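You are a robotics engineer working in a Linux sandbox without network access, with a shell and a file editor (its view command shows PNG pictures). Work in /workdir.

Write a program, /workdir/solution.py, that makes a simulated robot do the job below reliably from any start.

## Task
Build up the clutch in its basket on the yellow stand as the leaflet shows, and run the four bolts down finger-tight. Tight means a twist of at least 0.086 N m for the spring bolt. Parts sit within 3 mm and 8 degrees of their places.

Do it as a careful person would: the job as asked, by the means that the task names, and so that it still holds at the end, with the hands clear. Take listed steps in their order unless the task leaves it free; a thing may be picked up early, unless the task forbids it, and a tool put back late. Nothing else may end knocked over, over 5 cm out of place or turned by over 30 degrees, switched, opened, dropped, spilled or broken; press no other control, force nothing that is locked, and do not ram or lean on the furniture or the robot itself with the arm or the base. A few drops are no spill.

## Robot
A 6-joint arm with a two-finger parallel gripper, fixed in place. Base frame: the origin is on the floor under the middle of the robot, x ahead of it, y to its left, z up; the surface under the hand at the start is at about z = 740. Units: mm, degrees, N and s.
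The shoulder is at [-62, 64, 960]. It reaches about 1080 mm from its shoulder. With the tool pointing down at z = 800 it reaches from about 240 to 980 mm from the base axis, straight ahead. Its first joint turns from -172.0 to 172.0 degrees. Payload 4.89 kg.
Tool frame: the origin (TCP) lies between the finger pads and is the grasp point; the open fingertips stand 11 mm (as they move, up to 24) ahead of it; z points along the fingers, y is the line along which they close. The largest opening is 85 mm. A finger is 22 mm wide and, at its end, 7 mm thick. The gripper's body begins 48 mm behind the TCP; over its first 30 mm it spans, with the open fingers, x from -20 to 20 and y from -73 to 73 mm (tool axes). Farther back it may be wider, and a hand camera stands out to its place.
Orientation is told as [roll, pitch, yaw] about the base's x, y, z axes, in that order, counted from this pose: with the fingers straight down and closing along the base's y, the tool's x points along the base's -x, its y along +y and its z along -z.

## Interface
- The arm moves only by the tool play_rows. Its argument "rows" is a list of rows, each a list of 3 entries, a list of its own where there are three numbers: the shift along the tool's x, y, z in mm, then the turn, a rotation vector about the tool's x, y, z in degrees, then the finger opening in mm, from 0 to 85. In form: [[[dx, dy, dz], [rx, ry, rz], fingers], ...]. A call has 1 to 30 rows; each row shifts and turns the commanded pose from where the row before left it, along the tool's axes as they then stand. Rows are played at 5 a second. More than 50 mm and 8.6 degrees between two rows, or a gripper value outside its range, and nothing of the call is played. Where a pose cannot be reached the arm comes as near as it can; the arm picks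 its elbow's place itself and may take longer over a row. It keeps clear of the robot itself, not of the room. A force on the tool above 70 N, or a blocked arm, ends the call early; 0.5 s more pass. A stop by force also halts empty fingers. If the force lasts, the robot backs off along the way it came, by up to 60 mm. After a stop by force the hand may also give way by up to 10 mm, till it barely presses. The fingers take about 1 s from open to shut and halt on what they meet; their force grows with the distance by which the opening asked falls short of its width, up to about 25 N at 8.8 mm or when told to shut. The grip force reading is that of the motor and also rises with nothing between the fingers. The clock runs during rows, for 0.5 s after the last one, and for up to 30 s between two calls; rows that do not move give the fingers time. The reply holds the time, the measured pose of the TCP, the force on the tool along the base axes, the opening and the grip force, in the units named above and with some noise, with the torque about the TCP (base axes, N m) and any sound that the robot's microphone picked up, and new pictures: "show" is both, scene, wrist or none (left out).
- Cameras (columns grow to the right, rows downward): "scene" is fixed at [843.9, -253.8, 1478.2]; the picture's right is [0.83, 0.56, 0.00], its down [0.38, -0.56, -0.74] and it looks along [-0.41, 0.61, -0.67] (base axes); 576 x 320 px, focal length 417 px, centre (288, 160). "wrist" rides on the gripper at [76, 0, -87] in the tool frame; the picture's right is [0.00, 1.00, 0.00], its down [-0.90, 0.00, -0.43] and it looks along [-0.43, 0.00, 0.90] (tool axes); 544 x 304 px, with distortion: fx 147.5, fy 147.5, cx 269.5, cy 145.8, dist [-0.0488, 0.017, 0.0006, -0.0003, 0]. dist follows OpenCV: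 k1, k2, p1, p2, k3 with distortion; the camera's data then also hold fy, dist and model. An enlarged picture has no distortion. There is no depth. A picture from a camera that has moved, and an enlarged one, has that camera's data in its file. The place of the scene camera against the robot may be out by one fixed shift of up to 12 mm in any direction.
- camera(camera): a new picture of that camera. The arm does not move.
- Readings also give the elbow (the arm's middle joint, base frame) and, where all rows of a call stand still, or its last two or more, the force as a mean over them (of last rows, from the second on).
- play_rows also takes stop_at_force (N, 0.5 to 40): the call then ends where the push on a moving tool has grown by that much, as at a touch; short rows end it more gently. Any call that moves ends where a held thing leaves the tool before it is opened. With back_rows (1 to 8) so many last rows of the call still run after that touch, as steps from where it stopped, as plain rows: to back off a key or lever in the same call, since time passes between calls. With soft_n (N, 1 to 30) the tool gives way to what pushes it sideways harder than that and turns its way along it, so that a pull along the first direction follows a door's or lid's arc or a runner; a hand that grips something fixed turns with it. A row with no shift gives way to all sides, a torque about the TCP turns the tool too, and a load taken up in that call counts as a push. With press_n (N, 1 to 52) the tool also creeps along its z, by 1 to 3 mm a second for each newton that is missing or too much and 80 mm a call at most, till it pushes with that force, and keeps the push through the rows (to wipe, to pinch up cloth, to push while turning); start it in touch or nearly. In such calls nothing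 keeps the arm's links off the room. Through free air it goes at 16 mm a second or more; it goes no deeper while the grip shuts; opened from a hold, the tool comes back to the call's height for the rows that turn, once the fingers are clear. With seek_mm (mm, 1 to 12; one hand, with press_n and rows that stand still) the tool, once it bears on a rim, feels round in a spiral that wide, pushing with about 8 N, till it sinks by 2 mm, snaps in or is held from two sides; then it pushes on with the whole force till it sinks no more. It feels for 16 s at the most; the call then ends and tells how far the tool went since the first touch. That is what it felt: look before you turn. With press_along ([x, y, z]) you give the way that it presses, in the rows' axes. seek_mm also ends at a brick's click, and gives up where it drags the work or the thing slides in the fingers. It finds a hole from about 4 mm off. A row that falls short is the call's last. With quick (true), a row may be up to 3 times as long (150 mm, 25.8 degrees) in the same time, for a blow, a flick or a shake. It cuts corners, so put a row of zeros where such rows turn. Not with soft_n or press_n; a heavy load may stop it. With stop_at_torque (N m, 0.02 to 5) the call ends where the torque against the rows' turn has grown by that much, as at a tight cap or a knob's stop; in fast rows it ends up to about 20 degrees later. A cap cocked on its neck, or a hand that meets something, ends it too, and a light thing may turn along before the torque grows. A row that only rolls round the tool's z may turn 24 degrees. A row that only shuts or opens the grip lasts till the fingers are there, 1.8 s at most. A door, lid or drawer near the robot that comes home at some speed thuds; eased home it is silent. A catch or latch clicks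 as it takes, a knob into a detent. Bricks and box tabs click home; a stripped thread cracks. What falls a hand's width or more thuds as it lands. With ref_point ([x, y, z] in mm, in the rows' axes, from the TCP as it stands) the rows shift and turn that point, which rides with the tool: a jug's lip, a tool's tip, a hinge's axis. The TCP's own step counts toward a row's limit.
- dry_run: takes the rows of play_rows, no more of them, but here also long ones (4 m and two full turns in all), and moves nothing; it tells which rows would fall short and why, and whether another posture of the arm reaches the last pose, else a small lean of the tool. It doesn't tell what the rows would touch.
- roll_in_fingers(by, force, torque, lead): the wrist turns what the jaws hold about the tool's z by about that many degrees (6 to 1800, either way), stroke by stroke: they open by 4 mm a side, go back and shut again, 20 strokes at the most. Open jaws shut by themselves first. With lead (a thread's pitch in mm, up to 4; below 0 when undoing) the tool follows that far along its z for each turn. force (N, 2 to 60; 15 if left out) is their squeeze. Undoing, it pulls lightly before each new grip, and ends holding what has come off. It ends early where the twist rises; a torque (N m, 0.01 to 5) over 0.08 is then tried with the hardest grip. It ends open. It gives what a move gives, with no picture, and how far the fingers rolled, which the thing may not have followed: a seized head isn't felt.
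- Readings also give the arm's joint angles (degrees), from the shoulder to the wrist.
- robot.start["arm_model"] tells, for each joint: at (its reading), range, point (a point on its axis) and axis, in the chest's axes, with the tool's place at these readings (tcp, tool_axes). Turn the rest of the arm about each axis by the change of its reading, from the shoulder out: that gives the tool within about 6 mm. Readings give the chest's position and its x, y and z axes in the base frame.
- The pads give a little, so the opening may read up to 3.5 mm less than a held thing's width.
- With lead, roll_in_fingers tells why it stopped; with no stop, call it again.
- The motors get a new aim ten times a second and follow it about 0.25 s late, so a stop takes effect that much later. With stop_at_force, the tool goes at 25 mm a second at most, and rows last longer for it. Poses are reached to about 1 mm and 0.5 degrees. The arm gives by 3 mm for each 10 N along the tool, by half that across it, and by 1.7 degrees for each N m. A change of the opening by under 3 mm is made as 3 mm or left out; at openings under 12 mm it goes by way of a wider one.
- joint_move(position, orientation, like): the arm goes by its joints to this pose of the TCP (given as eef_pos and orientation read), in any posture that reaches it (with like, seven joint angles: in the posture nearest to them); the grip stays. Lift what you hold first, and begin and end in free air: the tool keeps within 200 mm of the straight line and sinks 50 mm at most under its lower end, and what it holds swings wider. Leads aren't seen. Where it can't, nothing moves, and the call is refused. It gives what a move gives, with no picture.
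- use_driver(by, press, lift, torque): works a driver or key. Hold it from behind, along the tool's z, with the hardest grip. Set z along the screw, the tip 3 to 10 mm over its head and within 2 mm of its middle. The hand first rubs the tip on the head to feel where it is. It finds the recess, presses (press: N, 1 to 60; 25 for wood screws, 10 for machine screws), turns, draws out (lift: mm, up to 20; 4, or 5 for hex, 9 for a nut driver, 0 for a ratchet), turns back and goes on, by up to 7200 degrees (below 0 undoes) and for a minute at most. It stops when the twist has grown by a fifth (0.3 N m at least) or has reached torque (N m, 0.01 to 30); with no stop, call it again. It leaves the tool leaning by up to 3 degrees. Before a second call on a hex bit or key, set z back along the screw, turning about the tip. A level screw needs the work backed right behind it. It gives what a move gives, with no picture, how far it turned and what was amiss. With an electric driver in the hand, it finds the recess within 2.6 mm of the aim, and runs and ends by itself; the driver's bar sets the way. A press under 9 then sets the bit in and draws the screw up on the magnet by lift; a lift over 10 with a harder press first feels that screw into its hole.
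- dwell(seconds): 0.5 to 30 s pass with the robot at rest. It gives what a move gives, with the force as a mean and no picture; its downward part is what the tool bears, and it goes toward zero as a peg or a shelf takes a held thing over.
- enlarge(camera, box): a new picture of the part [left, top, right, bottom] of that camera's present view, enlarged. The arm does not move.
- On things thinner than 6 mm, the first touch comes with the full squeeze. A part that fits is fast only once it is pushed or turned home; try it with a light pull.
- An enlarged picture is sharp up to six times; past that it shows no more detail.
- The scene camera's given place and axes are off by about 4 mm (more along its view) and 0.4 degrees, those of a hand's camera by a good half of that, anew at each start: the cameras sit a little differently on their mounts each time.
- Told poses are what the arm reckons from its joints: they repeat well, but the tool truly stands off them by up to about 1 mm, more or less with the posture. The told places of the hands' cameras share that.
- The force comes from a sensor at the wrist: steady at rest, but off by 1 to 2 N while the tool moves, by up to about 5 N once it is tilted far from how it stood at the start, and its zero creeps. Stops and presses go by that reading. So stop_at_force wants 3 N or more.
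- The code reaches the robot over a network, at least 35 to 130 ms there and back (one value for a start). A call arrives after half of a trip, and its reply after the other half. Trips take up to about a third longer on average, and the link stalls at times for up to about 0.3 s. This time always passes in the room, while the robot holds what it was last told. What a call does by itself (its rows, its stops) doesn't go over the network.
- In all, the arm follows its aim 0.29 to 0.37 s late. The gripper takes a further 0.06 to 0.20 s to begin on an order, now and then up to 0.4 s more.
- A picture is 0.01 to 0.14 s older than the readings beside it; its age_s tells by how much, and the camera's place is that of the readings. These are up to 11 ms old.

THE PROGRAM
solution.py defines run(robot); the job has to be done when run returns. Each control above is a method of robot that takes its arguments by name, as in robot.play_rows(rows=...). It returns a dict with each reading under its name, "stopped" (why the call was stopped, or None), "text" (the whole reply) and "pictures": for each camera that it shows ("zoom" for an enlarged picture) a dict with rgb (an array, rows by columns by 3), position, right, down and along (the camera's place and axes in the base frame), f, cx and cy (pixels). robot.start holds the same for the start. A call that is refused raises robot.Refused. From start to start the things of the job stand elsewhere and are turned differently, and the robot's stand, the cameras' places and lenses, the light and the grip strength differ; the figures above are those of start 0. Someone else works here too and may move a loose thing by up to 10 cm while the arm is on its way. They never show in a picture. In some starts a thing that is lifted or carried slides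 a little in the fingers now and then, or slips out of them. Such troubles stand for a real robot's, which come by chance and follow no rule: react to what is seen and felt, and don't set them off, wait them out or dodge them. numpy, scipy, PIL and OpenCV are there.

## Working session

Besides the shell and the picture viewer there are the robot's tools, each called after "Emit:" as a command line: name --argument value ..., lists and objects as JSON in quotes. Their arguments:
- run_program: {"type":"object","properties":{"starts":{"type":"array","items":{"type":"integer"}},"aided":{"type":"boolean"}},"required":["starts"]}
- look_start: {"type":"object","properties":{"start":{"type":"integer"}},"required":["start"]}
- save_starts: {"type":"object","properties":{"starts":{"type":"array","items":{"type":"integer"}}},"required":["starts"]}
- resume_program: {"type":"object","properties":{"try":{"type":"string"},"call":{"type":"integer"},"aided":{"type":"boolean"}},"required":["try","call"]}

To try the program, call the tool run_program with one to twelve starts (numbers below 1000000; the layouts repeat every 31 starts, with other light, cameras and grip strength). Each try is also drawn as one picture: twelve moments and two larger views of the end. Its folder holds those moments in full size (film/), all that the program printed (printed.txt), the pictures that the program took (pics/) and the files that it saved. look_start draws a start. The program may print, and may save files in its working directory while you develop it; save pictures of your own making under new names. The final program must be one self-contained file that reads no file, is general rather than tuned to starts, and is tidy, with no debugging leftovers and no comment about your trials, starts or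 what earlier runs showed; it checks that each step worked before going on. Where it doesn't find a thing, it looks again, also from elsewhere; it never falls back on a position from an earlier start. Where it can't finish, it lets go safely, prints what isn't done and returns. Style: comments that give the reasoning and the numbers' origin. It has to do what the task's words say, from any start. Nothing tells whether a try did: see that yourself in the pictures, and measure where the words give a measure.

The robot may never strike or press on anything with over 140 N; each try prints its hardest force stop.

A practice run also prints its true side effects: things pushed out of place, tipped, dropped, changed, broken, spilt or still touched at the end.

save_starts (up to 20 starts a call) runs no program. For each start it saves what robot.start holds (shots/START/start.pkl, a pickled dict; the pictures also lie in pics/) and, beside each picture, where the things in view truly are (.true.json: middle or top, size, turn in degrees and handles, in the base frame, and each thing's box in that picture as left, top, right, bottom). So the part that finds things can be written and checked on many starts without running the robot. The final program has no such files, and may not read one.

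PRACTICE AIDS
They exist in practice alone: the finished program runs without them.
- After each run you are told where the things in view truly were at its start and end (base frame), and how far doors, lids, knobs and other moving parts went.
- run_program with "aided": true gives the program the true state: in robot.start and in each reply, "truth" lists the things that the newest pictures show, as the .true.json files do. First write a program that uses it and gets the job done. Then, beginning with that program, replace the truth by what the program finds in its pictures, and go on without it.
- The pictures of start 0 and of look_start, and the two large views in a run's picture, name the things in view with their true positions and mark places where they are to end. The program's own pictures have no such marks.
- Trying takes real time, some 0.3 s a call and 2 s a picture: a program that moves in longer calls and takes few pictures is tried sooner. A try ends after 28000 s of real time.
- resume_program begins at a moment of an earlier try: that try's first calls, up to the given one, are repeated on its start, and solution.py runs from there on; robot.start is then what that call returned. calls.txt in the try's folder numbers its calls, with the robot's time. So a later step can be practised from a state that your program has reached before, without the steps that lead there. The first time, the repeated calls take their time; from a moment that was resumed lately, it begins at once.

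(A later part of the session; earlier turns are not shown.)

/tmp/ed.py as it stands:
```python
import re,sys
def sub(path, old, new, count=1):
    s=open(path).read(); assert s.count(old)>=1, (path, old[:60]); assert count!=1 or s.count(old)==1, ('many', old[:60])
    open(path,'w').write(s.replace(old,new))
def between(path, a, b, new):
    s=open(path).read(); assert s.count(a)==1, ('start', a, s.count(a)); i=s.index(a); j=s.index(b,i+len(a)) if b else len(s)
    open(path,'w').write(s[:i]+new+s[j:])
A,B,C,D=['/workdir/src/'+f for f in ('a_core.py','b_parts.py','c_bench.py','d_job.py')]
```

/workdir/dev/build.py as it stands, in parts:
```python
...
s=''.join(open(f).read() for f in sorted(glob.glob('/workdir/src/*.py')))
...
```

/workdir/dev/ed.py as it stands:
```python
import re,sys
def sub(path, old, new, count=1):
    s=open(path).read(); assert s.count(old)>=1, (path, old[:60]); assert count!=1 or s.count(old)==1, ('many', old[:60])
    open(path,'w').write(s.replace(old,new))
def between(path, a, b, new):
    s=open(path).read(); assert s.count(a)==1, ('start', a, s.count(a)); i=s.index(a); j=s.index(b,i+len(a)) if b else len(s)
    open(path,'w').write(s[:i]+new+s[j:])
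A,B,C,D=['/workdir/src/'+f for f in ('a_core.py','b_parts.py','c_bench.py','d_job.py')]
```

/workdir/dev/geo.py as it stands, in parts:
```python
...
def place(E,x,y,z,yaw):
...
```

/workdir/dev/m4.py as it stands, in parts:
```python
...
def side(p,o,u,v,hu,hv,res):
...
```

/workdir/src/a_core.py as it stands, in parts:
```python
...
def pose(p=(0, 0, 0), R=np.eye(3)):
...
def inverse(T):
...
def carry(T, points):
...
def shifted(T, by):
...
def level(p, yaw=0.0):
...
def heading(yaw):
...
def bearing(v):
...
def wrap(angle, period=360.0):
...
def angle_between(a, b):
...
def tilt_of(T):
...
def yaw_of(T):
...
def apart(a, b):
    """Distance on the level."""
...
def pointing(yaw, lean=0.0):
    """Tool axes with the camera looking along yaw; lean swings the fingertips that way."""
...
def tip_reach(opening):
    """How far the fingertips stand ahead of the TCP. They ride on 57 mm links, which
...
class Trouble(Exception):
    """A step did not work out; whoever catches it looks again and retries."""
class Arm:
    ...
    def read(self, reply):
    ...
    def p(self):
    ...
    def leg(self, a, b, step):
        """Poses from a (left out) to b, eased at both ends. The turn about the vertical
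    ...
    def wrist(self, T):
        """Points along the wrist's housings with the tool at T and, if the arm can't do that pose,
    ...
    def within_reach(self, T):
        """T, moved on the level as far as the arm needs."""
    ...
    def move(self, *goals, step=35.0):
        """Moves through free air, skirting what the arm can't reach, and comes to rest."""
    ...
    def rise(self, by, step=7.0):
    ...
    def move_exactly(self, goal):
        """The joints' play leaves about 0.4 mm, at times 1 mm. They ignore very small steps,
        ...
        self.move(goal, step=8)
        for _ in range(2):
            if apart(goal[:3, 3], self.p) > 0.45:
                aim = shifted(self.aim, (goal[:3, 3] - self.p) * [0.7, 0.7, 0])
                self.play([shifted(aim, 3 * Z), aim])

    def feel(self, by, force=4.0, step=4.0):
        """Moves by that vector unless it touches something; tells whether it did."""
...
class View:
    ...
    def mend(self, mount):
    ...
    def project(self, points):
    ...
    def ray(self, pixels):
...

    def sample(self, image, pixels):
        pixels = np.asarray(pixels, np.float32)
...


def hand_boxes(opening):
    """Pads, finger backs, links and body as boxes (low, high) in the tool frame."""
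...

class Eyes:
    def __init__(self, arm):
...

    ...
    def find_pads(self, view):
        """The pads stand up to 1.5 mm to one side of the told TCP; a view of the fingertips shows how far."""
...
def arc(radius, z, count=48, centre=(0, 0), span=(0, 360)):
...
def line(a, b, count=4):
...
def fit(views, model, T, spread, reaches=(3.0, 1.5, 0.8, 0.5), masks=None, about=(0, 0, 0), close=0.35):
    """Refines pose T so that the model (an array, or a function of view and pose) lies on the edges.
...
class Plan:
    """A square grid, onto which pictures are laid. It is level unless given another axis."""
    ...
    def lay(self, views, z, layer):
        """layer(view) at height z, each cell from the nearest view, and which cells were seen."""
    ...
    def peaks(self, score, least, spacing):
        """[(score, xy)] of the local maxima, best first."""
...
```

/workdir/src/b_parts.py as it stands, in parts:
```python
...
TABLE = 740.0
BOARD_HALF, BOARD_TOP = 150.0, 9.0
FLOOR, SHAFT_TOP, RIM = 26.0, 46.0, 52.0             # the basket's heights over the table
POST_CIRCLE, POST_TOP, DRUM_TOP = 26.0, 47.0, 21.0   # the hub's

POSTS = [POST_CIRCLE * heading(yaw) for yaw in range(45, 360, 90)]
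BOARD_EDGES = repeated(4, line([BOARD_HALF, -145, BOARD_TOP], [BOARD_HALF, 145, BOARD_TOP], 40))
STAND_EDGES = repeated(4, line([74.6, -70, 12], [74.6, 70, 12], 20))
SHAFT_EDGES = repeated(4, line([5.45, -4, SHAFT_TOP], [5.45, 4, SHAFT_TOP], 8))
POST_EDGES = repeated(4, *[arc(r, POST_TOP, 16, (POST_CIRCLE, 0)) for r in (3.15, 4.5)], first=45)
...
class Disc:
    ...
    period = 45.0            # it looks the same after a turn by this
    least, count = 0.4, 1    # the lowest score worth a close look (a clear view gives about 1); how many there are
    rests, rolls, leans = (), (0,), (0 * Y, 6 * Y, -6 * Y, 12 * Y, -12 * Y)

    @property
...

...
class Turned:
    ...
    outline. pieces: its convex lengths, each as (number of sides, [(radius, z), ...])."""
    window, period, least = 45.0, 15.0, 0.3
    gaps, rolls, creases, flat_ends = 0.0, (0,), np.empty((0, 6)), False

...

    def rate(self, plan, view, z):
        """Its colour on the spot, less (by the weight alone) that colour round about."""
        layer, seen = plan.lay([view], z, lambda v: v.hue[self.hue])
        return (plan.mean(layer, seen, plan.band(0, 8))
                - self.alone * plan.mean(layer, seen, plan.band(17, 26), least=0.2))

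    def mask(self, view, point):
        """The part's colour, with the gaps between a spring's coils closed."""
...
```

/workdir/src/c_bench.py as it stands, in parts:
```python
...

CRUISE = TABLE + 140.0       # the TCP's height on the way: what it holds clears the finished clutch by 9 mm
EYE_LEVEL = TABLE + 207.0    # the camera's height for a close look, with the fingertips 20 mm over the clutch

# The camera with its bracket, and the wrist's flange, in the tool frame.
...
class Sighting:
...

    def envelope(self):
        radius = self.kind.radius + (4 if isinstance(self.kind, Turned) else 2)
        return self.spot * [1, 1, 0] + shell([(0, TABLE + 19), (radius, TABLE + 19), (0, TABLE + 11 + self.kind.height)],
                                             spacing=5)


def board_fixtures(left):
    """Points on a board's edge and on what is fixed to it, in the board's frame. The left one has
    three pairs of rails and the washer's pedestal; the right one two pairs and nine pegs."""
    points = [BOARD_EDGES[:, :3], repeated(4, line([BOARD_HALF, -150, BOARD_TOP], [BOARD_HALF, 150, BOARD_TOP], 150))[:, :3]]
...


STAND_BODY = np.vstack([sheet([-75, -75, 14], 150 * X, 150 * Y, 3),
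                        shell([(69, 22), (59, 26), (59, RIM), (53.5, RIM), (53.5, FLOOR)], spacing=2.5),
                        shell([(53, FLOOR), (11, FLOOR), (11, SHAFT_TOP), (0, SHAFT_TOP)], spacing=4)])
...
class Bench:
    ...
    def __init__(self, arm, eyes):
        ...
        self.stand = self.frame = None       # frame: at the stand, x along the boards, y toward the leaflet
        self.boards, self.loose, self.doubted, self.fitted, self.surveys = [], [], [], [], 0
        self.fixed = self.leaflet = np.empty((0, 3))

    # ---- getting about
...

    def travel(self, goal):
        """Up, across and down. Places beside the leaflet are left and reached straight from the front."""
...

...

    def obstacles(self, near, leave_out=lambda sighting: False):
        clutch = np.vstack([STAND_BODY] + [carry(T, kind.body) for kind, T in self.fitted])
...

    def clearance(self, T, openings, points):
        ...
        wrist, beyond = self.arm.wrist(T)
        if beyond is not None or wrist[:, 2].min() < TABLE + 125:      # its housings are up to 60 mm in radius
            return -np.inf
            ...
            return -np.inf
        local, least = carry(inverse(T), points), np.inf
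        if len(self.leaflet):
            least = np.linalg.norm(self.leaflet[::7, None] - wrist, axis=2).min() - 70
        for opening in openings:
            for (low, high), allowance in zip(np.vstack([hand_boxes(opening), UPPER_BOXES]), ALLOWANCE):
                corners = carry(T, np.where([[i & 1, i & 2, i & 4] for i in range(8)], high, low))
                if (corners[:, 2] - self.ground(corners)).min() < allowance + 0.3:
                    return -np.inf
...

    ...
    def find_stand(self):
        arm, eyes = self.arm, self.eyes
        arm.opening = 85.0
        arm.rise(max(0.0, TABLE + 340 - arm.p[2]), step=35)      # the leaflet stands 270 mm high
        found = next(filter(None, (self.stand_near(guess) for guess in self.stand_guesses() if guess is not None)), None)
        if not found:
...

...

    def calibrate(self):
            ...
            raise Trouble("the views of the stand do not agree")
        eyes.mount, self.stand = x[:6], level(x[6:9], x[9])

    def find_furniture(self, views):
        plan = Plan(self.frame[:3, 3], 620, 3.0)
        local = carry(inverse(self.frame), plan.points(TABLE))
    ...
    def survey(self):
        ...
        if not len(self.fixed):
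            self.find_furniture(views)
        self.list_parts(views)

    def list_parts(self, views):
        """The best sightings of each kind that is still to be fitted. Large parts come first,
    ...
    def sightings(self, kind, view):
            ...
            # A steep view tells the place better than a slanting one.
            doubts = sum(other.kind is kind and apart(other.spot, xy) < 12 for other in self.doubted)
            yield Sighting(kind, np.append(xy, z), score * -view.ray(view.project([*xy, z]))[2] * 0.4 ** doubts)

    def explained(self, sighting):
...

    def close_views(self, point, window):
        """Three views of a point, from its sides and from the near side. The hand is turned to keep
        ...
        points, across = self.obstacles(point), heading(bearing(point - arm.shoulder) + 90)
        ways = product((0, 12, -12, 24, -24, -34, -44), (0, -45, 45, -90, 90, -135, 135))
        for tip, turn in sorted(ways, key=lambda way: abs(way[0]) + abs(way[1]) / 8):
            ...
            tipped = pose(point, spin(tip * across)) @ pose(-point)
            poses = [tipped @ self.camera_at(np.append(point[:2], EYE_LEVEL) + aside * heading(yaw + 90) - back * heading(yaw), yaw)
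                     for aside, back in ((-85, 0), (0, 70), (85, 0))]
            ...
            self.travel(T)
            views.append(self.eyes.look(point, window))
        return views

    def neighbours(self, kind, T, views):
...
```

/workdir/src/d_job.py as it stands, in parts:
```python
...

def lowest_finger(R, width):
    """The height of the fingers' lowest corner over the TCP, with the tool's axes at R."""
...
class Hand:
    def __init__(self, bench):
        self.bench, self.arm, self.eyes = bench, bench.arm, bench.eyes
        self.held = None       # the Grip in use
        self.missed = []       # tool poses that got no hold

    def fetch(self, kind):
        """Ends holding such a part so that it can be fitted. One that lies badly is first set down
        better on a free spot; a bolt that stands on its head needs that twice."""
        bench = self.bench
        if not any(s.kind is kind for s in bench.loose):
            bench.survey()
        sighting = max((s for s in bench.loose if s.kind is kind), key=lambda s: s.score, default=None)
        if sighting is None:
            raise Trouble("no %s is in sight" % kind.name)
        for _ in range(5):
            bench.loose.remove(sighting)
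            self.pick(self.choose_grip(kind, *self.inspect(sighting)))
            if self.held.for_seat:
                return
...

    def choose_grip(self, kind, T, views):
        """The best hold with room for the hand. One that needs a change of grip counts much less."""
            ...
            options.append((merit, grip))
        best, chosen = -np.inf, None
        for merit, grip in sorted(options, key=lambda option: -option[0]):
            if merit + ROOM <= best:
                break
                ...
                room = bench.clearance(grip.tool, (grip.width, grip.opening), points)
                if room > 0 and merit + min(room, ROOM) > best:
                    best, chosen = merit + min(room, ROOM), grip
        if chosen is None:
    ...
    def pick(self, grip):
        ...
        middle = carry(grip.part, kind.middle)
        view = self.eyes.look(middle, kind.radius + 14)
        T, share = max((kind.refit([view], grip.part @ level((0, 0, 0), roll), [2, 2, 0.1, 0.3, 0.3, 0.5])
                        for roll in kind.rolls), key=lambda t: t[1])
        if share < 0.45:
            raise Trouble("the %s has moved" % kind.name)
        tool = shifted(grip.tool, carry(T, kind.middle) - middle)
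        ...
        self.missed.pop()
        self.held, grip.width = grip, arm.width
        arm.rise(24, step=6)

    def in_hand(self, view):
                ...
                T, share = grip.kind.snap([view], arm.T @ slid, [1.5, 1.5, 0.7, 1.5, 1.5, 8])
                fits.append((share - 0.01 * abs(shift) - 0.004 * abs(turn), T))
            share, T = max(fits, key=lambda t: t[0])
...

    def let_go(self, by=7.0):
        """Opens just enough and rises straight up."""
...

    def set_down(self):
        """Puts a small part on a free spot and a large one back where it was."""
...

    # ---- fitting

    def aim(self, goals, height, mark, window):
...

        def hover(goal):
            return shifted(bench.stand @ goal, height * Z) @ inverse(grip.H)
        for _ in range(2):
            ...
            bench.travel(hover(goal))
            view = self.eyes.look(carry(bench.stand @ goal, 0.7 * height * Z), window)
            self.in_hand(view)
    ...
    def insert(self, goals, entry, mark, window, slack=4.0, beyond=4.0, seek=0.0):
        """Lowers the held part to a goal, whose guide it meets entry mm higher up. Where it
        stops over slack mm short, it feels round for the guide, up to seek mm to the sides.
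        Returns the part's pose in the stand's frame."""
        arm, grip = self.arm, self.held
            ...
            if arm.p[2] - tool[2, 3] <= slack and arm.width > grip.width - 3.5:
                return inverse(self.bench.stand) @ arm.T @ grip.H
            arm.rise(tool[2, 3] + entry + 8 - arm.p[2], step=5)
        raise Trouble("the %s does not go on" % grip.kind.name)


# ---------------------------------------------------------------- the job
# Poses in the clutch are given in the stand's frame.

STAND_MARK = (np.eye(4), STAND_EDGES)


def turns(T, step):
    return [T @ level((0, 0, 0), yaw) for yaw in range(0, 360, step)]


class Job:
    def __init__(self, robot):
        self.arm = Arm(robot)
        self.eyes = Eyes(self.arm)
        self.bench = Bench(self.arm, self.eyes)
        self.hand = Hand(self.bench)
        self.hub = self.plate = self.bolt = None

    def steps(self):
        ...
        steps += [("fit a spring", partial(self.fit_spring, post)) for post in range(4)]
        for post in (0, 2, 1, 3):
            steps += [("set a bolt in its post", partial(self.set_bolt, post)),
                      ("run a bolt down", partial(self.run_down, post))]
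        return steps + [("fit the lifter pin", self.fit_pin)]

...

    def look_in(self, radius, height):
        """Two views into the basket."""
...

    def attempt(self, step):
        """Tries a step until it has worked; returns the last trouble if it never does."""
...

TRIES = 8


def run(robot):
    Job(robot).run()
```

View /tmp/a.png

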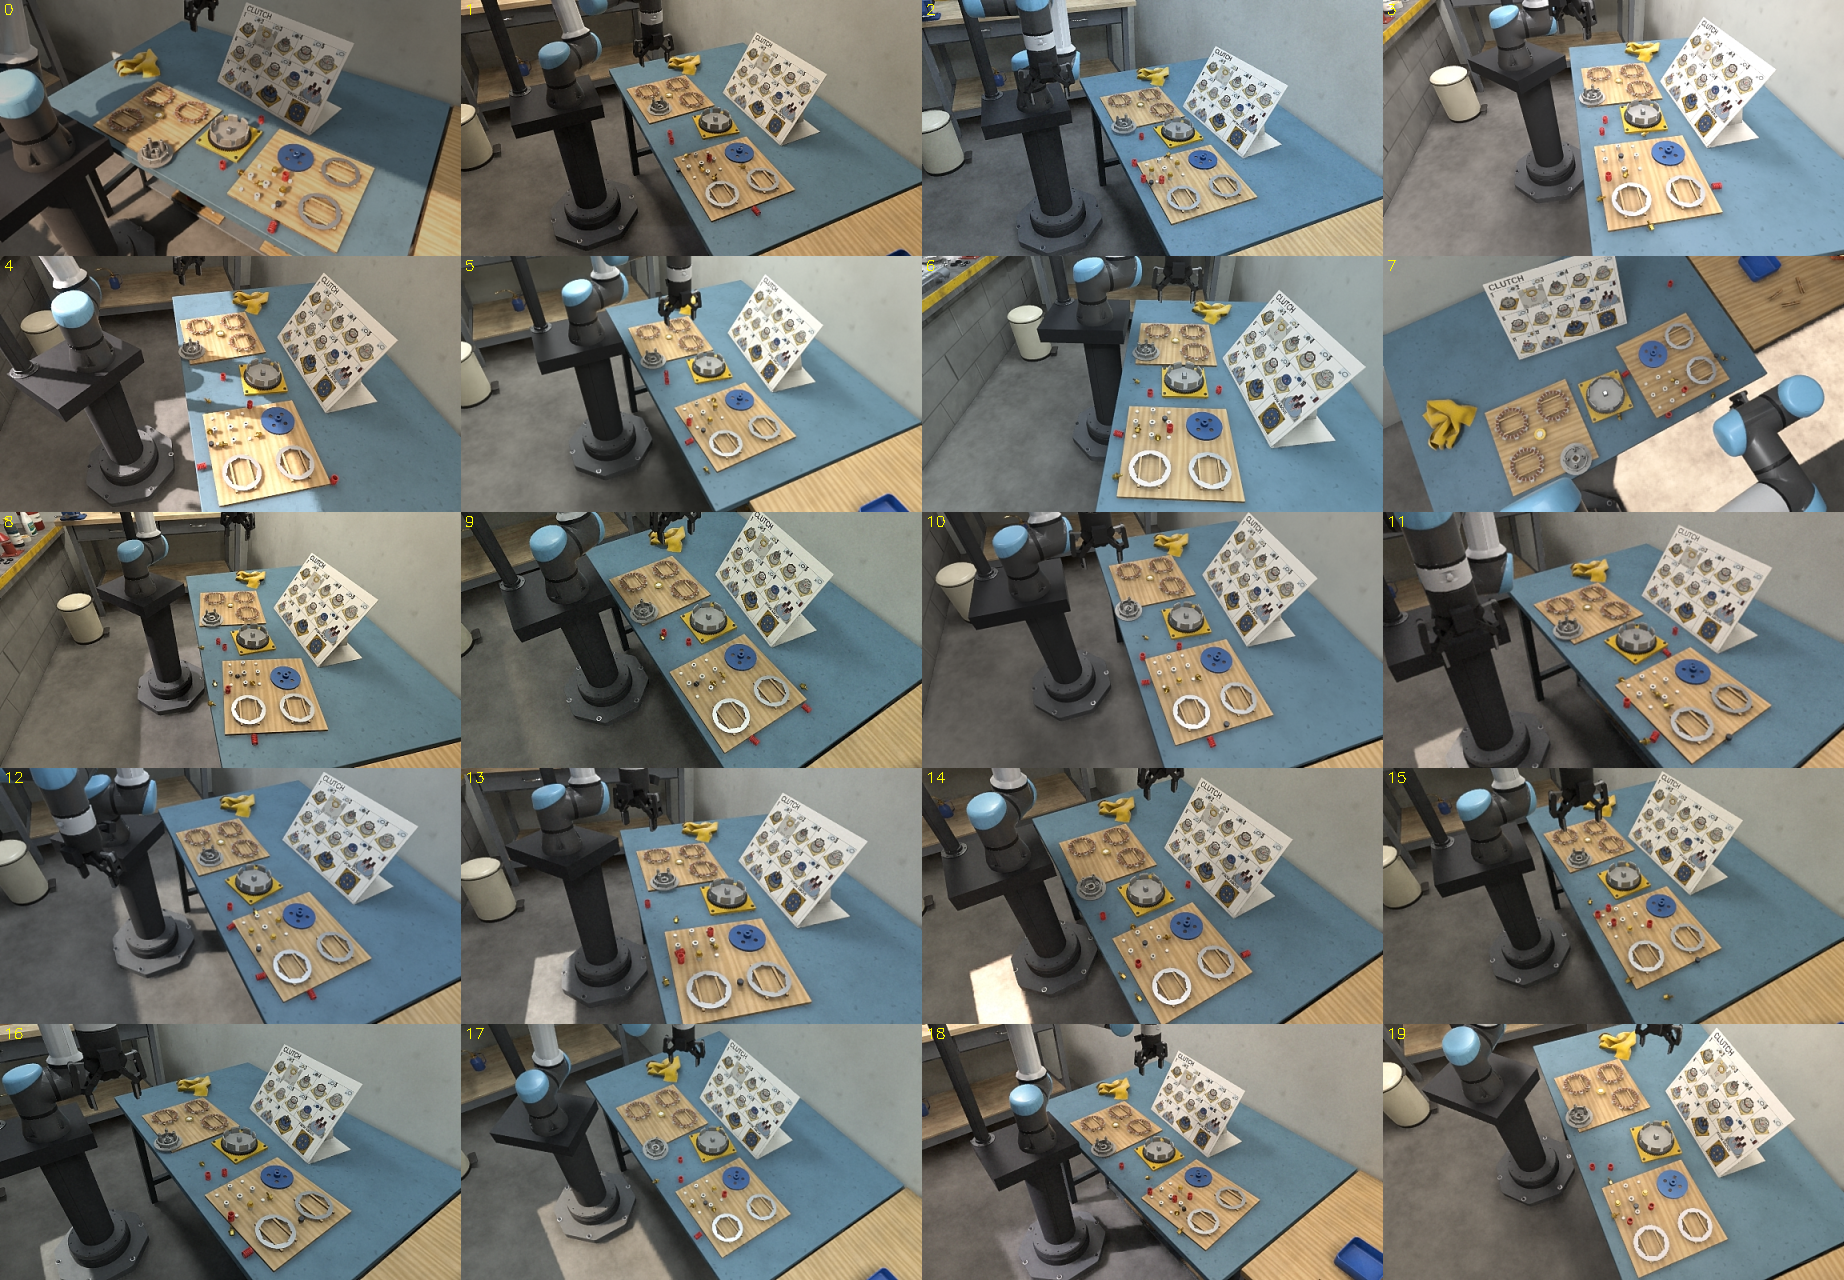

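```bash
cd /workdir; export OMP_NUM_THREADS=1; cat > /tmp/e3.py <<'E'
exec(open('/workdir/dev/ed.py').read())
sub(B,'''FLOOR, SHAFT_TOP, RIM = 26.0, 46.0, 52.0             # the basket's heights over the table
POST_CIRCLE, POST_TOP, DRUM_TOP = 26.0, 47.0, 21.0   # the hub's
''','''STAND_TOP, GEAR_TOP, FLOOR, SHAFT_TOP, RIM = 12.0, 22.0, 26.0, 46.0, 52.0      # heights over the table
POST_CIRCLE, POST_TOP, DRUM_TOP = 26.0, 47.0, 21.0                             # the hub's measures
''')
sub(B,'line([74.6, -70, 12], [74.6, 70, 12], 20)','line([74.6, -70, STAND_TOP], [74.6, 70, STAND_TOP], 20)')
sub(B,'''        layer, seen = plan.lay([view], z, lambda v: v.hue[self.hue])
        return (plan''','''        layer, seen = plan.lay([view], z, lambda v: v.hue[self.hue])
        if self.hue == "gold":      # a patch far larger than four bolts is some other yellow thing
            _, patches, stats, _ = cv2.connectedComponentsWithStats(np.uint8(layer * seen > 0.5))
            layer = layer * ((patches == 0) | (stats[patches, cv2.CC_STAT_AREA] * plan.cell ** 2 < 2000))
        return (plan''')
sub(A,'''    def sample(self, image, pixels):''','''    def cover(self, points):
        """1 for the pixels within the points' outline, else 0."""
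        hull = cv2.convexHull(np.int32(np.clip(self.project(points), -9999, 9999).round()))
        return cv2.fillConvexPoly(np.zeros(self.rgb.shape[:2], np.float32), hull, 1.0)

    def sample(self, image, pixels):''')
sub(A,'''class Eyes:''','''def corners_of(low, high):
    return np.where([[i & 1, i & 2, i & 4] for i in range(8)], high, low)


class Eyes:''')

sub(C,'''CRUISE = TABLE + 140.0       # the TCP's height on the way: what it holds clears the finished clutch by 9 mm
EYE_LEVEL = TABLE + 207.0    # the camera's height for a close look, with the fingertips 20 mm over the clutch
''','''CRUISE = TABLE + 140.0       # the empty hand's height on the way, with the fingertips 27 mm over the clutch
EYE_LEVEL = TABLE + 207.0    # the camera's least height for a close look: the fingertips then pass the clutch
''')
between(C,'''    def envelope(self):''','''def board_fixtures''','''    def envelope(self):
        """The room that it may take up, to within the sighting's error."""
        kind = self.kind
        radius, top = kind.radius + (4 if isinstance(kind, Turned) else 2), TABLE + 11 + kind.height
        crown = POST_CIRCLE + 6 if kind is HUB else 0
        return self.spot * [1, 1, 0] + shell([(0, TABLE + 19), (radius, TABLE + 19), (crown, top)], spacing=5)


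''')
sub(C,'shell([(69, 22), (59, 26)','shell([(69, GEAR_TOP), (59, FLOOR)')
sub(C,'TABLE + 12','TABLE + STAND_TOP',2)
sub(C,'''        self.boards, self.loose, self.doubted, self.fitted, self.surveys = [], [], [], [], 0
        self.fixed = self.leaflet = np.empty((0, 3))
''','''        self.boards, self.fixed, self.leaflet = [], np.empty((0, 3)), np.empty((0, 3))
        self.loose, self.doubted = [], []    # sightings: those believed, and those that led to nothing
        self.fitted = []                     # (kind, pose in the stand's frame)
        self.surveys = 0
        self.outdated = False                # things may have moved since the last survey
        self.astray = False                  # the part in turn may lie on the clutch or against it
''')
between(C,'''    def travel(self, goal):''','''    def obstacles(''','''    def stops(self, goal, height):
        """The corners of a way to goal, at that height or over it. Places beside the leaflet
        are left and reached straight from the front."""
        far = apart(self.arm.p, goal[:3, 3]) > 150
        ends = [shifted(T, max(0.0, height - T[2, 3]) * Z) for T in (self.arm.aim, goal)]
        fronts = [shifted(T, -far * max(0.0, carry(inverse(self.frame), T[:3, 3])[1] - 40) * self.frame[:3, 1])
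                  for T in ends]
        return [ends[0], *fronts, ends[1]]

    def travel(self, goal):
        """Up, across and down, unless it is a short way high over the bench."""
        short = apart(self.arm.p, goal[:3, 3]) < 150 and min(self.arm.p[2], goal[2, 3]) > CRUISE - 25
        self.arm.move(*([] if short else self.stops(goal, CRUISE)), goal)

    def haul(self, goal, grip):
        """Carries a part to goal no higher than need be, so that it hasn't far to fall if it slips:
        40 mm over the boards, which clears all that lies flat, and 9 mm over anything taller."""
        arm, stops = self.arm, self.stops(goal, 0.0)
        tall = self.obstacles((arm.p + goal[:3, 3]) / 2)
        tall = tall[tall[:, 2] > TABLE + 40]
        tree = cKDTree(tall[:, :2])
        load = np.vstack([carry(grip.H, grip.kind.body[::5])]
                         + [corners_of(*box) for box in np.vstack([hand_boxes(grip.width), UPPER_BOXES])])

        def height(T):
            points = np.vstack([carry(T, load), arm.wrist(T)[0] - 60 * Z])
            below = [tall[near, 2].max(initial=TABLE + 40) for near in tree.query_ball_point(points[:, :2], 25)]
            return T[2, 3] + max(0.0, (below - points[:, 2]).max() + 9)
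        way = stops[:1] + [arm.within_reach(T) for a, b in zip(stops, stops[1:]) for T in arm.leg(a, b, 25)]
        heights = np.maximum.accumulate([height(T) for T in way + way[-1:]])[1:]      # it climbs a row early
        arm.move(*[shifted(T, (z - T[2, 3]) * Z) for T, z in zip(way, heights)], goal)

    @property
    def stack(self):
        """How high the basket is filled."""
        return max([FLOOR] + [T[2, 3] + kind.face for kind, T in self.fitted if isinstance(kind, Disc)])

    def ground(self, points):
        """The height of the table, board, stand or stack under each point."""
        height = np.zeros(np.shape(points)[:-1])
        for T, half, top in [(board, BOARD_HALF, BOARD_TOP) for board in self.boards] + [(self.stand, 75, STAND_TOP)]:
            height[(np.abs(carry(inverse(T), points)[..., :2]) < half).all(-1)] = top
        height[np.linalg.norm((points - self.stand[:3, 3])[..., :2], axis=-1) < 54] = self.stack
        return self.stand[2, 3] + height

''')
sub(C,'''        local, least = carry(inverse(T), points), np.inf
        if len(self.leaflet):
            least = np.linalg.norm(self.leaflet[::7, None] - wrist, axis=2).min() - 70
''','''        local, tall = carry(inverse(T), points), points[points[:, 2] > TABLE + 55][::5]
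        least = np.linalg.norm(tall[:, None] - wrist, axis=2).min(initial=np.inf) - 70
''')
sub(C,'''                corners = carry(T, np.where([[i & 1, i & 2, i & 4] for i in range(8)], high, low))
''','''                corners = carry(T, corners_of(low, high))
''')
sub(C,'''        arm.opening = 85.0
        arm.rise(70, step=25)
''','''        arm.opening = 17.0
        arm.rise(70, step=12)
        fingers = eyes.look(arm.p - 20 * Z, 30)
''')
sub(C,'''        eyes.mount, self.stand = x[:6], level(x[6:9], x[9])
''','''        eyes.mount, self.stand = x[:6], level(x[6:9], x[9])
        fingers.mend(eyes.mount)
        eyes.find_pads(fingers)
''')
sub(C,'''            self.find_furniture(views)
        self.list_parts(views)
''','''            self.find_furniture(views)
        self.list_parts(views)
        self.outdated = False
''')
sub(C,'''            doubts = sum(other.kind is kind and apart(other.spot, xy) < 12 for other in self.doubted)
            yield Sighting(kind, np.append(xy, z), score * -view.ray(view.project([*xy, z]))[2] * 0.4 ** doubts)
''','''            yield Sighting(kind, np.append(xy, z), score * -view.ray(view.project([*xy, z]))[2] * self.trust(kind, xy))

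    def trust(self, kind, spot):
        """Falls with each time that a sighting there has led to nothing."""
        return 0.4 ** sum(other.kind is kind and apart(other.spot, spot) < 12 for other in self.doubted)
''')
sub(C,'''    def close_views(self, point, window):''','''    def next_sighting(self, kind):
        """Takes the likeliest part of that kind off the list; one that has gone astray comes first."""
        stray = self.search_clutch(kind) if self.astray else None
        if stray:
            return stray
        if self.outdated or not any(s.kind is kind for s in self.loose):
            self.survey()
        sighting = max((s for s in self.loose if s.kind is kind), key=lambda s: s.score, default=None)
        self.astray = sighting is None
        if sighting is None:
            raise Trouble("no %s is in sight" % kind.name)
        self.loose.remove(sighting)
        return sighting

    def search_clutch(self, kind):
        """A sighting of a part that lies on the clutch or against it, where a survey is blind; else None."""
        centre = carry(self.stand, (self.stack + 20) * Z)
        views = self.close_views(centre, 150 if isinstance(kind, Disc) else 110)
        if isinstance(kind, Disc):
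            T, share = kind.locate(views, centre, self.ground, within=105)
            found = [Sighting(kind, carry(T, kind.middle), share)] if share > kind.sure else []
        else:
            plan = Plan(centre, 100, 1.5)
            found = [Sighting(kind, np.append(xy, z), score) for z in TABLE + np.arange(8, 100, 6)
                     for score, xy in plan.peaks(sum(kind.rate(plan, view, z) for view in views) / 3, kind.least, 9)]
        return max((s for s in found if self.trust(kind, s.spot) > 0.1),
                   key=lambda s: s.score * self.trust(kind, s.spot), default=None)

    def look(self, point, radius):
        """A view without the colours of the stand, its gear and the small parts that have been fitted."""
        view = self.eyes.look(point, radius)
        clutch = view.cover(carry(self.stand, arc(56, RIM)[:, :3]))
        for hue, points in (("gold", corners_of([-77, -77, 0], [77, 77, STAND_TOP + 1])),
                            ("dark", shell([(71, STAND_TOP), (71, GEAR_TOP), (60, RIM)], spacing=6))):
            view.hue[hue] *= 1 - view.cover(carry(self.stand, points)) * (1 - clutch)
        for kind, T in self.fitted:
            if isinstance(kind, Turned):
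                view.hue[kind.hue] *= 1 - view.cover(carry(self.stand @ T, 1.15 * (kind.body - kind.middle) + kind.middle))
        return view

    def close_views(self, point, window):''')
sub(C,'''        ways = product((0, 12''','''        above = np.append(point[:2], max(EYE_LEVEL, point[2] + 180))
        ways = product((0, 12''')
sub(C,'''            poses = [tipped @ self.camera_at(np.append(point[:2], EYE_LEVEL) + aside * heading(yaw + 90) - back * heading(yaw), yaw)''','''            poses = [tipped @ self.camera_at(above + aside * heading(yaw + 90) - back * heading(yaw), yaw)''')
sub(C,'''            views.append(self.eyes.look(point, window))
        return views
''','''            views.append(self.look(point, window))
        return views
''')
sub(B,'''    least, count = 0.4, 1    # the lowest score worth a close look (a clear view gives about 1); how many there are
''','''    least, count = 0.4, 1    # the lowest score worth a close look (a clear view gives about 1); how many there are
    sure, play = 0.45, 1.8   # the share of edges that tells it from clutter; how far off its seat it may seem to be
''')
sub(B,'''    window, period, least = 45.0, 15.0, 0.3
''','''    window, period, least, sure, play = 45.0, 15.0, 0.3, 0.45, 2.5
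''')

# ---------------- hand
between(D,'''        self.held = None       # the Grip in use''','''    def choose_grip(''','''        self.held = None       # the Grip in use
        self.missed = []       # tool poses that got no hold
        self.homes = {}        # for each kind of large part, where one was last taken up lying flat

    def inspect(self, sighting):
        kind, bench = sighting.kind, self.bench
        views = bench.close_views(sighting.spot, kind.window)
        T, share = kind.locate(views, sighting.spot, bench.ground)
        if share < kind.sure:
            bench.doubted.append(sighting)
            raise Trouble("no %s is where one was seen" % kind.name)
        if isinstance(kind, Disc) and tilt_of(T) < 2.5:
            T = level(T[:3, 3], yaw_of(T))
        return T, views

''')
sub(D,'''        view = self.eyes.look(middle, kind.radius + 14)
        T, share = max((kind.refit([view], grip.part @ level((0, 0, 0), roll), [2, 2, 0.1, 0.3, 0.3, 0.5])
                        for roll in kind.rolls), key=lambda t: t[1])
        if share < 0.45:
''','''        view = self.bench.look(middle, kind.radius + 14)
        T, share = best([kind.refit([view], grip.part @ level((0, 0, 0), roll), [2, 2, 0.1, 0.3, 0.3, 0.5])
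                         for roll in kind.rolls])
        if share < 0.4:
''')
sub(D,'''        self.held, grip.width = grip, arm.width
''','''        self.held, grip.width, self.bench.astray = grip, arm.width, False
        if kind not in self.homes or tilt_of(grip.part) < 1 and apart(middle, self.bench.stand[:3, 3]) > 140:
            self.homes[kind] = grip.part
''')
sub(D,'''        best, chosen = -np.inf, None
        for merit, grip in sorted(options, key=lambda option: -option[0]):
            if merit + ROOM <= best:''','''        top, chosen = -np.inf, None
        for merit, grip in sorted(options, key=lambda option: -option[0]):
            if merit + ROOM <= top:''')
sub(D,'''                if room > 0 and merit + min(room, ROOM) > best:
                    best, chosen =''','''                if room > 0 and merit + min(room, ROOM) > top:
                    top, chosen =''')
between(D,'''                fits.append((share - 0.01 * abs(shift)''','''    def let_go(''','''                fits.append((T, share - 0.01 * abs(shift) - 0.012 * abs(turn)))
            T, share = best(fits)
            if share > 0.6:
                break
        if share < 0.45:
            raise Trouble("the %s has slid in the fingers" % grip.kind.name)
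        before, grip.H = grip.H, inverse(arm.T) @ T
        if angle_between(before[:3, 2], grip.H[:3, 2]) > 6:
            raise Trouble("the %s has swung in the fingers" % grip.kind.name)

''')
between(D,'''    def set_down(self):''','''    # ---- fitting''','''    def handiest(self, poses):
        """Of these poses for the held part, the one that best suits the wrist and keeps it off the leaflet."""
        def merit(T):
            tool = T @ inverse(self.held.H)
            return min(self.bench.clearance(tool, [self.held.opening], self.bench.leaflet), 10) - self.twist(tool)
        return max(poses, key=merit)

    def set_down(self):
        """Puts a small part on a free spot and a large one back where it belongs."""
        arm, grip = self.arm, self.held
        kind = grip.kind
        if isinstance(kind, Disc):
            hover = self.handiest(turns(shifted(self.homes[kind], HOVER * Z), 45)) @ inverse(grip.H)
        else:
            hover = shifted(self.resting_place(), HOVER * Z)
        self.bench.haul(hover, grip)
        if not arm.feel(-(HOVER - 3) * Z):
            arm.feel(-9 * Z, force=3.0, step=1.0)
        self.bench.loose.append(Sighting(kind, carry(arm.T @ grip.H, kind.middle), 2.0))
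        self.let_go()

    def recover(self):
        """Gets the hand up and empty after a mishap."""
        arm, bench = self.arm, self.bench
        bench.outdated = True
        arm.play([], rest=3)
        if self.held and arm.width < 1.5:
            self.held, bench.astray = None, apart(arm.p, bench.stand[:3, 3]) < 190
        if not self.held and arm.opening == 0:
            arm.fingers(arm.width + 7 if arm.width > 1.5 else 14)
        arm.rise(max(0.0, CRUISE - arm.p[2]), step=12)
        if self.held:
            self.set_down()

''')
between(D,'''
        def hover(goal):''','''            view = self.eyes.look(carry(bench.stand @ goal, 0.7''','''        for _ in range(2):
            hover = self.handiest([shifted(bench.stand @ goal, height * Z) for goal in goals])
            goal = inverse(bench.stand) @ shifted(hover, -height * Z)
            bench.haul(hover @ inverse(grip.H), grip)
''')
sub(D,'''        stops over slack mm short, it feels round for the guide, up to seek mm to the sides.
        Returns the part's pose in the stand's frame."""''','''        stops over slack mm short, it feels round for the guide, up to seek mm to the sides."""''')
sub(D,'''                return inverse(self.bench.stand) @ arm.T @ grip.H
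''','''                return
''')
sub(D,'''        raise Trouble("the %s does not go on" % grip.kind.name)
''','''        raise Trouble("the %s does not go on" % grip.kind.name)

    def steer(self, T, seat):
        """Slides and turns a ring at T, which has caught on the basket's rim or the hub's ribs, into
        line with its seat. The open fingertips press on its face, one of them on its high side."""
        arm = self.arm
        azimuth = arm.azimuth(T[:3, 3])
        yaw = azimuth + (wrap(bearing(T[:3, 2]) + 90 - azimuth, 180) if tilt_of(T) > 1 else 0)
        arm.opening = 83.0      # 1 mm outside the ribs
        self.bench.travel(pose(T[:3, 3] + (tip_reach(83) + 32) * Z, pointing(yaw)))
        arm.feel(-34 * Z)
        turn, start = wrap(yaw_of(seat) - yaw_of(T), 45), arm.aim[:3, 3]
        way = [(t, t * turn) for t in np.linspace(0, 1, 12)] + [(1, turn + 3 * np.sin(i * np.pi / 6)) for i in range(13)]
        arm.play([pose(start + t * (seat - T)[:3, 3] * [1, 1, 0], pointing(yaw + by)) for t, by in way], press_n=4)
        arm.aim = arm.T
        arm.rise(40, step=12)
''')
sub(D,'''def turns(T, step):
    return [T @ level((0, 0, 0), yaw) for yaw in range(0, 360, step)]


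''','')
sub(D,'''def lowest_finger(''','''def turns(T, step):
    return [T @ level((0, 0, 0), yaw) for yaw in range(0, 360, step)]


def lowest_finger(''')
sub(D,'''STAND_MARK = (np.eye(4), STAND_EDGES)

''','''STAND_MARK = (np.eye(4), STAND_EDGES)
TRIES = 12      # for each step

''')
sub(D,'''TRIES = 8


''','')
sub(D,'''        self.hub = self.plate = self.bolt = None
''','''        self.hub = self.plate = None      # their poses, once fitted
        self.steered = 0                  # how often the ring in turn has been found caught
        self.bolt_in_post = False
''')
sub(D,'''        for post in (0, 2, 1, 3):
            steps += [("set a bolt in its post", partial(self.set_bolt, post)),
                      ("run a bolt down", partial(self.run_down, post))]
''','''        steps += [("fit a bolt and run it down", partial(self.fit_bolt, post)) for post in (0, 2, 1, 3)]
''')
between(D,'''    def look_in(self''','''    def attempt(''','''    def fetch(self, kind, seat):
        """Takes up such a part so that it can be fitted; tells whether that is still needed, since one
        that has slipped may have fallen into place. A part that lies badly is first set down better
        on a free spot; a bolt that stands on its head needs that twice."""
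        hand, seat = self.hand, self.bench.stand @ seat
        for _ in range(5):
            T, views = hand.inspect(self.bench.next_sighting(kind))
            off = carry(T, kind.middle) - carry(seat, kind.middle)
            tilt = min(tilt_of(T), 180 - tilt_of(T)) if kind is SPRING else tilt_of(T)
            if np.hypot(*off[:2]) < 3 and abs(off[2]) < kind.play and tilt < 10:
                return False
            if isinstance(kind, Ring) and np.hypot(*off[:2]) < 8 and tilt < 15:
                self.steered += 1
                if self.steered % 3:      # every third time it is taken out and put in anew
                    hand.steer(T, seat)
                    return False
            hand.pick(hand.choose_grip(kind, T, views))
            if hand.held.for_seat:
                return True
            hand.set_down()
        raise Trouble("the %s does not come to lie well" % kind.name)

    def look_in(self, kind, seat):
        """Two views of a part's seat."""
        bench, views = self.bench, []
        point = carry(bench.stand @ seat, kind.height / 2 * Z)
        for turn in (-45, 45):
            yaw = self.arm.azimuth(point) + turn
            self.arm.opening = 85.0
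            bench.travel(bench.camera_at(np.append(point[:2], EYE_LEVEL + 10) - 45 * heading(yaw), yaw))
            views.append(bench.look(point, kind.radius + 16))
        return views

    def seen_on(self, kind, seat, views, deeper=0.0):
        """The part's pose, if the views show it on its seat or up to deeper mm under that."""
        stand = self.bench.stand
        T, share = best([kind.refit(views, stand @ seat @ level(z * Z, roll), [2, 2, 2, 1, 1, 6])
                         for z in np.arange(-deeper, 6.1, 3) for roll in kind.rolls])
        T = inverse(stand) @ T
        self.bench.astray = share < 0.5 or not -deeper - kind.play < T[2, 3] - seat[2, 3] < kind.play
        if self.bench.astray:
            raise Trouble("the %s is not seen in its place" % kind.name)
        return T

    def confirm(self, kind, seat, views=None):
        """Books the part as fitted if it is seen on its seat, and returns its pose."""
        T = self.seen_on(kind, seat, views or self.look_in(kind, seat))
        T, self.steered = level([*T[:2, 3], seat[2, 3]], yaw_of(T)), 0
        self.bench.fitted.append((kind, T))
        return T

    def fit_washer(self):
        seat = pose(FLOOR * Z)
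        if self.fetch(WASHER, seat):
            # The fingertips reach the floor first, which leaves the washer up to 2 mm over it.
            self.hand.insert(turns(shifted(seat, Z), 45), SHAFT_TOP - FLOOR, STAND_MARK, 100)
            self.hand.let_go()
        self.confirm(WASHER, seat)

    def fit_hub(self):
        seat = pose((FLOOR + WASHER.height) * Z)
        if self.fetch(HUB, seat):
            self.hand.insert(turns(seat, 90), RIM - seat[2, 3], STAND_MARK, 100, seek=3)
            self.hand.let_go(9)
        self.hub = self.confirm(HUB, seat)

    def fit_ring(self, kind, height):
        """The fingers don't fit between hub and basket with a ring in them, so it is let go just over
        them, in line with the basket's slots (friction) or the hub's ribs (steel), and slides home."""
        hand = self.hand
        guide, top = (np.eye(4), self.hub[2, 3] + DRUM_TOP) if kind is FRICTION else (self.hub, RIM)
        seat = level([*guide[:2, 3], height], yaw_of(guide))
        if self.fetch(kind, seat):
            H = hand.held.H
            below = max(0.0, -inverse(H)[2, 3] - lowest_finger(H[:3, :3].T, hand.held.width))
            # Turned so that the inner finger comes between two posts.
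            goal = seat @ level((top + 0.7 + below - height) * Z, -45 * round(bearing(H[1, :3]) / 45))
            hand.insert(turns(goal, 90), 4, STAND_MARK, 100, slack=2.5, beyond=0.0)
            hand.let_go(6)
        self.confirm(kind, seat)

    def fit_plate(self, height):
        seat = level([*self.hub[:2, 3], height], yaw_of(self.hub))
        if self.fetch(PLATE, seat):
            self.hand.insert(turns(seat, 90), self.hub[2, 3] + POST_TOP - height, STAND_MARK, 100, seek=3)
            self.hand.let_go()
        views, stand = self.look_in(PLATE, seat), self.bench.stand
        self.plate = self.confirm(PLATE, seat, views)
        # The hub has some play on its shaft, and the posts may have shifted under the plate.
        posts, _ = fit(views, POST_EDGES, stand @ self.hub, [1, 1, 0.01, 0.01, 0.01, 2], (2, 1, 0.5))
        self.hub = inverse(stand) @ posts

    def post_mark(self, post):
        return self.at_post(post, POST_TOP), np.vstack([arc(3.15, 0, 24), arc(4.5, 0, 24)])

    def fit_spring(self, post):
        seat = self.at_post(post, 25)      # on the pressure plate
        if self.fetch(SPRING, seat):
            self.hand.insert(turns(seat, 180), POST_TOP - 25, self.post_mark(post), 32, slack=6, seek=3)
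            self.hand.let_go()
        self.confirm(SPRING, seat)

    def fit_bolt(self, post):
        """A bolt sinks 6 mm into its post, and six turns of its 1 mm thread bring it home."""
        loose, tight = (self.at_post(post, POST_TOP - depth) for depth in (6, 12))
        if not self.bolt_in_post and self.fetch(BOLT, loose):
            self.hand.insert(turns(loose, 180), 6, self.post_mark(post), 32, slack=3, seek=3)
            self.hand.let_go()
        self.bolt_in_post = False
        bolt = self.seen_on(BOLT, loose, self.look_in(BOLT, loose), deeper=6.0)
        self.bolt_in_post = True
        self.run_down(self.bench.stand @ level([*loose[:2, 3], min(bolt[2, 3], loose[2, 3])], yaw_of(bolt)))
        self.confirm(BOLT, tight)
        self.bolt_in_post = False

    def run_down(self, bolt):
        """Rolls the bolt by its head, with the fingertips 2 mm over its flange, to 1.5 times the twist asked
        for. The hand turns about the told TCP, so that is what goes on the bolt's axis."""
        arm = self.arm
        spot = carry(bolt, (18.5 + tip_reach(12)) * Z)
        azimuth = arm.azimuth(spot)
        tool = pose(spot, pointing(azimuth + wrap(yaw_of(bolt) - 90 - azimuth, 60))) @ arm.pads
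        arm.opening = 22.0
        self.bench.travel(shifted(tool, 24 * Z))
        arm.move_exactly(shifted(tool, 14 * Z))
        arm.feel(-14 * Z)
        tight = False
        for _ in range(5):      # a call's 20 strokes make two and a half turns or more
            reply = arm.read(arm.robot.roll_in_fingers(by=1800, force=15, torque=0.13, lead=1.0))
            arm.aim, arm.opening = arm.T, arm.width
            tight = "rose to the torque" in (reply["stopped"] or "")
            if tight:
                break
        arm.rise(28)
        if not tight:
            raise Trouble("the bolt does not get tight")

    def fit_pin(self):
        seat = shifted(self.plate, 10 * Z)
        if self.fetch(PIN, seat):
            # The fingers pass between the bolts' heads but not their flanges, so the pin drops its last 8 mm.
            self.hand.insert(turns(shifted(seat, 8 * Z), 90), 4, (self.plate, BOSS_EDGES), 32,
                             slack=2.5, beyond=0.0, seek=3)
            self.hand.let_go(4)
        self.confirm(PIN, seat)

''')
E
python3 /tmp/e3.py && python3 dev/build.py final && grep -c ROLL runs/017_start4/printed.txt && grep -h "ROLL" runs/017_start{4,5,6}/printed.txt | cut -c1-260 | head -16
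```

```text
97860
12
[444 995] ROLL None | [614.1, 289.6, 849.1] [-0.9, -0.1, 0.2] [0.02, -0.14, 0.0] 18.7 | mean force: [-0.98, -0.4, -0.11] / fingers rolled: 1030.0 / strokes: 7
[445 1057] ROLL None | [613.1, 289.0, 846.9] [-1.2, -1.0, 0.6] [0.14, -0.19, -0.01] 18.7 | mean force: [-0.92, -0.77, 0.32] / fingers rolled: 900.0 / strokes: 6
[446 1097] ROLL the twist at the wrist rose to the torque asked for | [613.1, 288.5, 846.7] [-1.4, -0.2, -0.2] [0.01, -0.22, -0.02] 18.7 | mean force: [-1.32, -0.24, -0.31] / fingers rolled: 174.0 / strokes: 4 / stopped: the twist at the wrist rose to the torq
[492 1259] ROLL None | [562.6, 296.2, 847.4] [-1.6, -0.2, 0.4] [0.01, -0.24, -0.01] 18.7 | mean force: [-1.67, -0.4, 0.3] / fingers rolled: 1030.0 / strokes: 7
[493 1321] ROLL None | [562.0, 295.6, 845.5] [-1.6, 0.1, 0.1] [-0.02, -0.23, 0.0] 18.7 | mean force: [-1.43, 0.17, 0.22] / fingers rolled: 900.0 / strokes: 6
[494 1356] ROLL the twist at the wrist rose to the torque asked for | [562.0, 296.1, 844.9] [-1.2, 0.1, 0.1] [-0.03, -0.19, -0.01] 18.7 | mean force: [-1.32, -0.14, 0.22] / fingers rolled: 200.0 / strokes: 4 / stopped: the twist at the wrist rose to the torque
[581 1611] ROLL None | [591.4, 317.9, 848.6] [-1.8, -0.1, 0.1] [0.01, -0.27, -0.02] 18.7 | mean force: [-2.06, -0.17, 0.31] / fingers rolled: 1060.0 / strokes: 7
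[582 1672] ROLL None | [591.0, 317.9, 847.5] [-2.0, 0.2, 0.4] [-0.05, -0.29, 0.0] 18.7 | mean force: [-2.09, 0.16, 0.32] / fingers rolled: 900.0 / strokes: 6
[583 1707] ROLL the twist at the wrist rose to the torque asked for | [591.5, 318.1, 847.6] [-1.8, 0.2, 0.3] [-0.04, -0.27, -0.02] 18.7 | mean force: [-2.01, 0.06, 0.2] / fingers rolled: 199.0 / strokes: 4 / stopped: the twist at the wrist rose to the torque a
[646 1905] ROLL None | [584.5, 266.6, 850.1] [-2.1, -0.2, 0.4] [0.04, -0.31, -0.01] 18.7 | mean force: [-2.03, 0.0, 0.51] / fingers rolled: 1060.0 / strokes: 7
[647 1967] ROLL None | [584.2, 266.9, 848.6] [-2.6, 0.0, 0.3] [-0.02, -0.37, -0.01] 18.7 | mean force: [-2.42, 0.27, 0.51] / fingers rolled: 900.0 / strokes: 6
[648 2001] ROLL the twist at the wrist rose to the torque asked for | [584.3, 266.7, 848.5] [-2.6, 0.4, 0.8] [-0.06, -0.37, -0.01] 18.7 | mean force: [-2.18, 0.32, 0.5] / fingers rolled: 199.0 / strokes: 4 / stopped: the twist at the wrist rose to the torque a
[362 798] ROLL None | [435.8, 416.7, 850.2] [-1.0, 0.0, -0.6] [0.02, -0.18, 0.02] 18.9 | mean force: [-0.77, 0.13, -0.53] / fingers rolled: 1050.0 / strokes: 7
[363 860] ROLL None | [436.0, 416.9, 846.9] [-1.1, 0.3, -0.6] [-0.02, -0.2, 0.0] 18.9 | mean force: [-0.86, 0.19, -0.63] / fingers rolled: 900.0 / strokes: 6
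[364 886] ROLL the twist at the wrist rose to the torque asked for | [435.8, 416.7, 846.6] [-1.0, 0.7, -1.0] [-0.09, -0.17, 0.01] 18.9 | mean force: [-0.9, 0.68, -0.86] / fingers rolled: 127.0 / strokes: 3 / stopped: the twist at the wrist rose to the torque a
[427 1081] ROLL None | [393.0, 386.8, 850.4] [-0.9, 0.0, -0.9] [0.02, -0.14, 0.02] 18.9 | mean force: [-0.74, 0.14, -1.04] / fingers rolled: 1050.0 / strokes: 7
```

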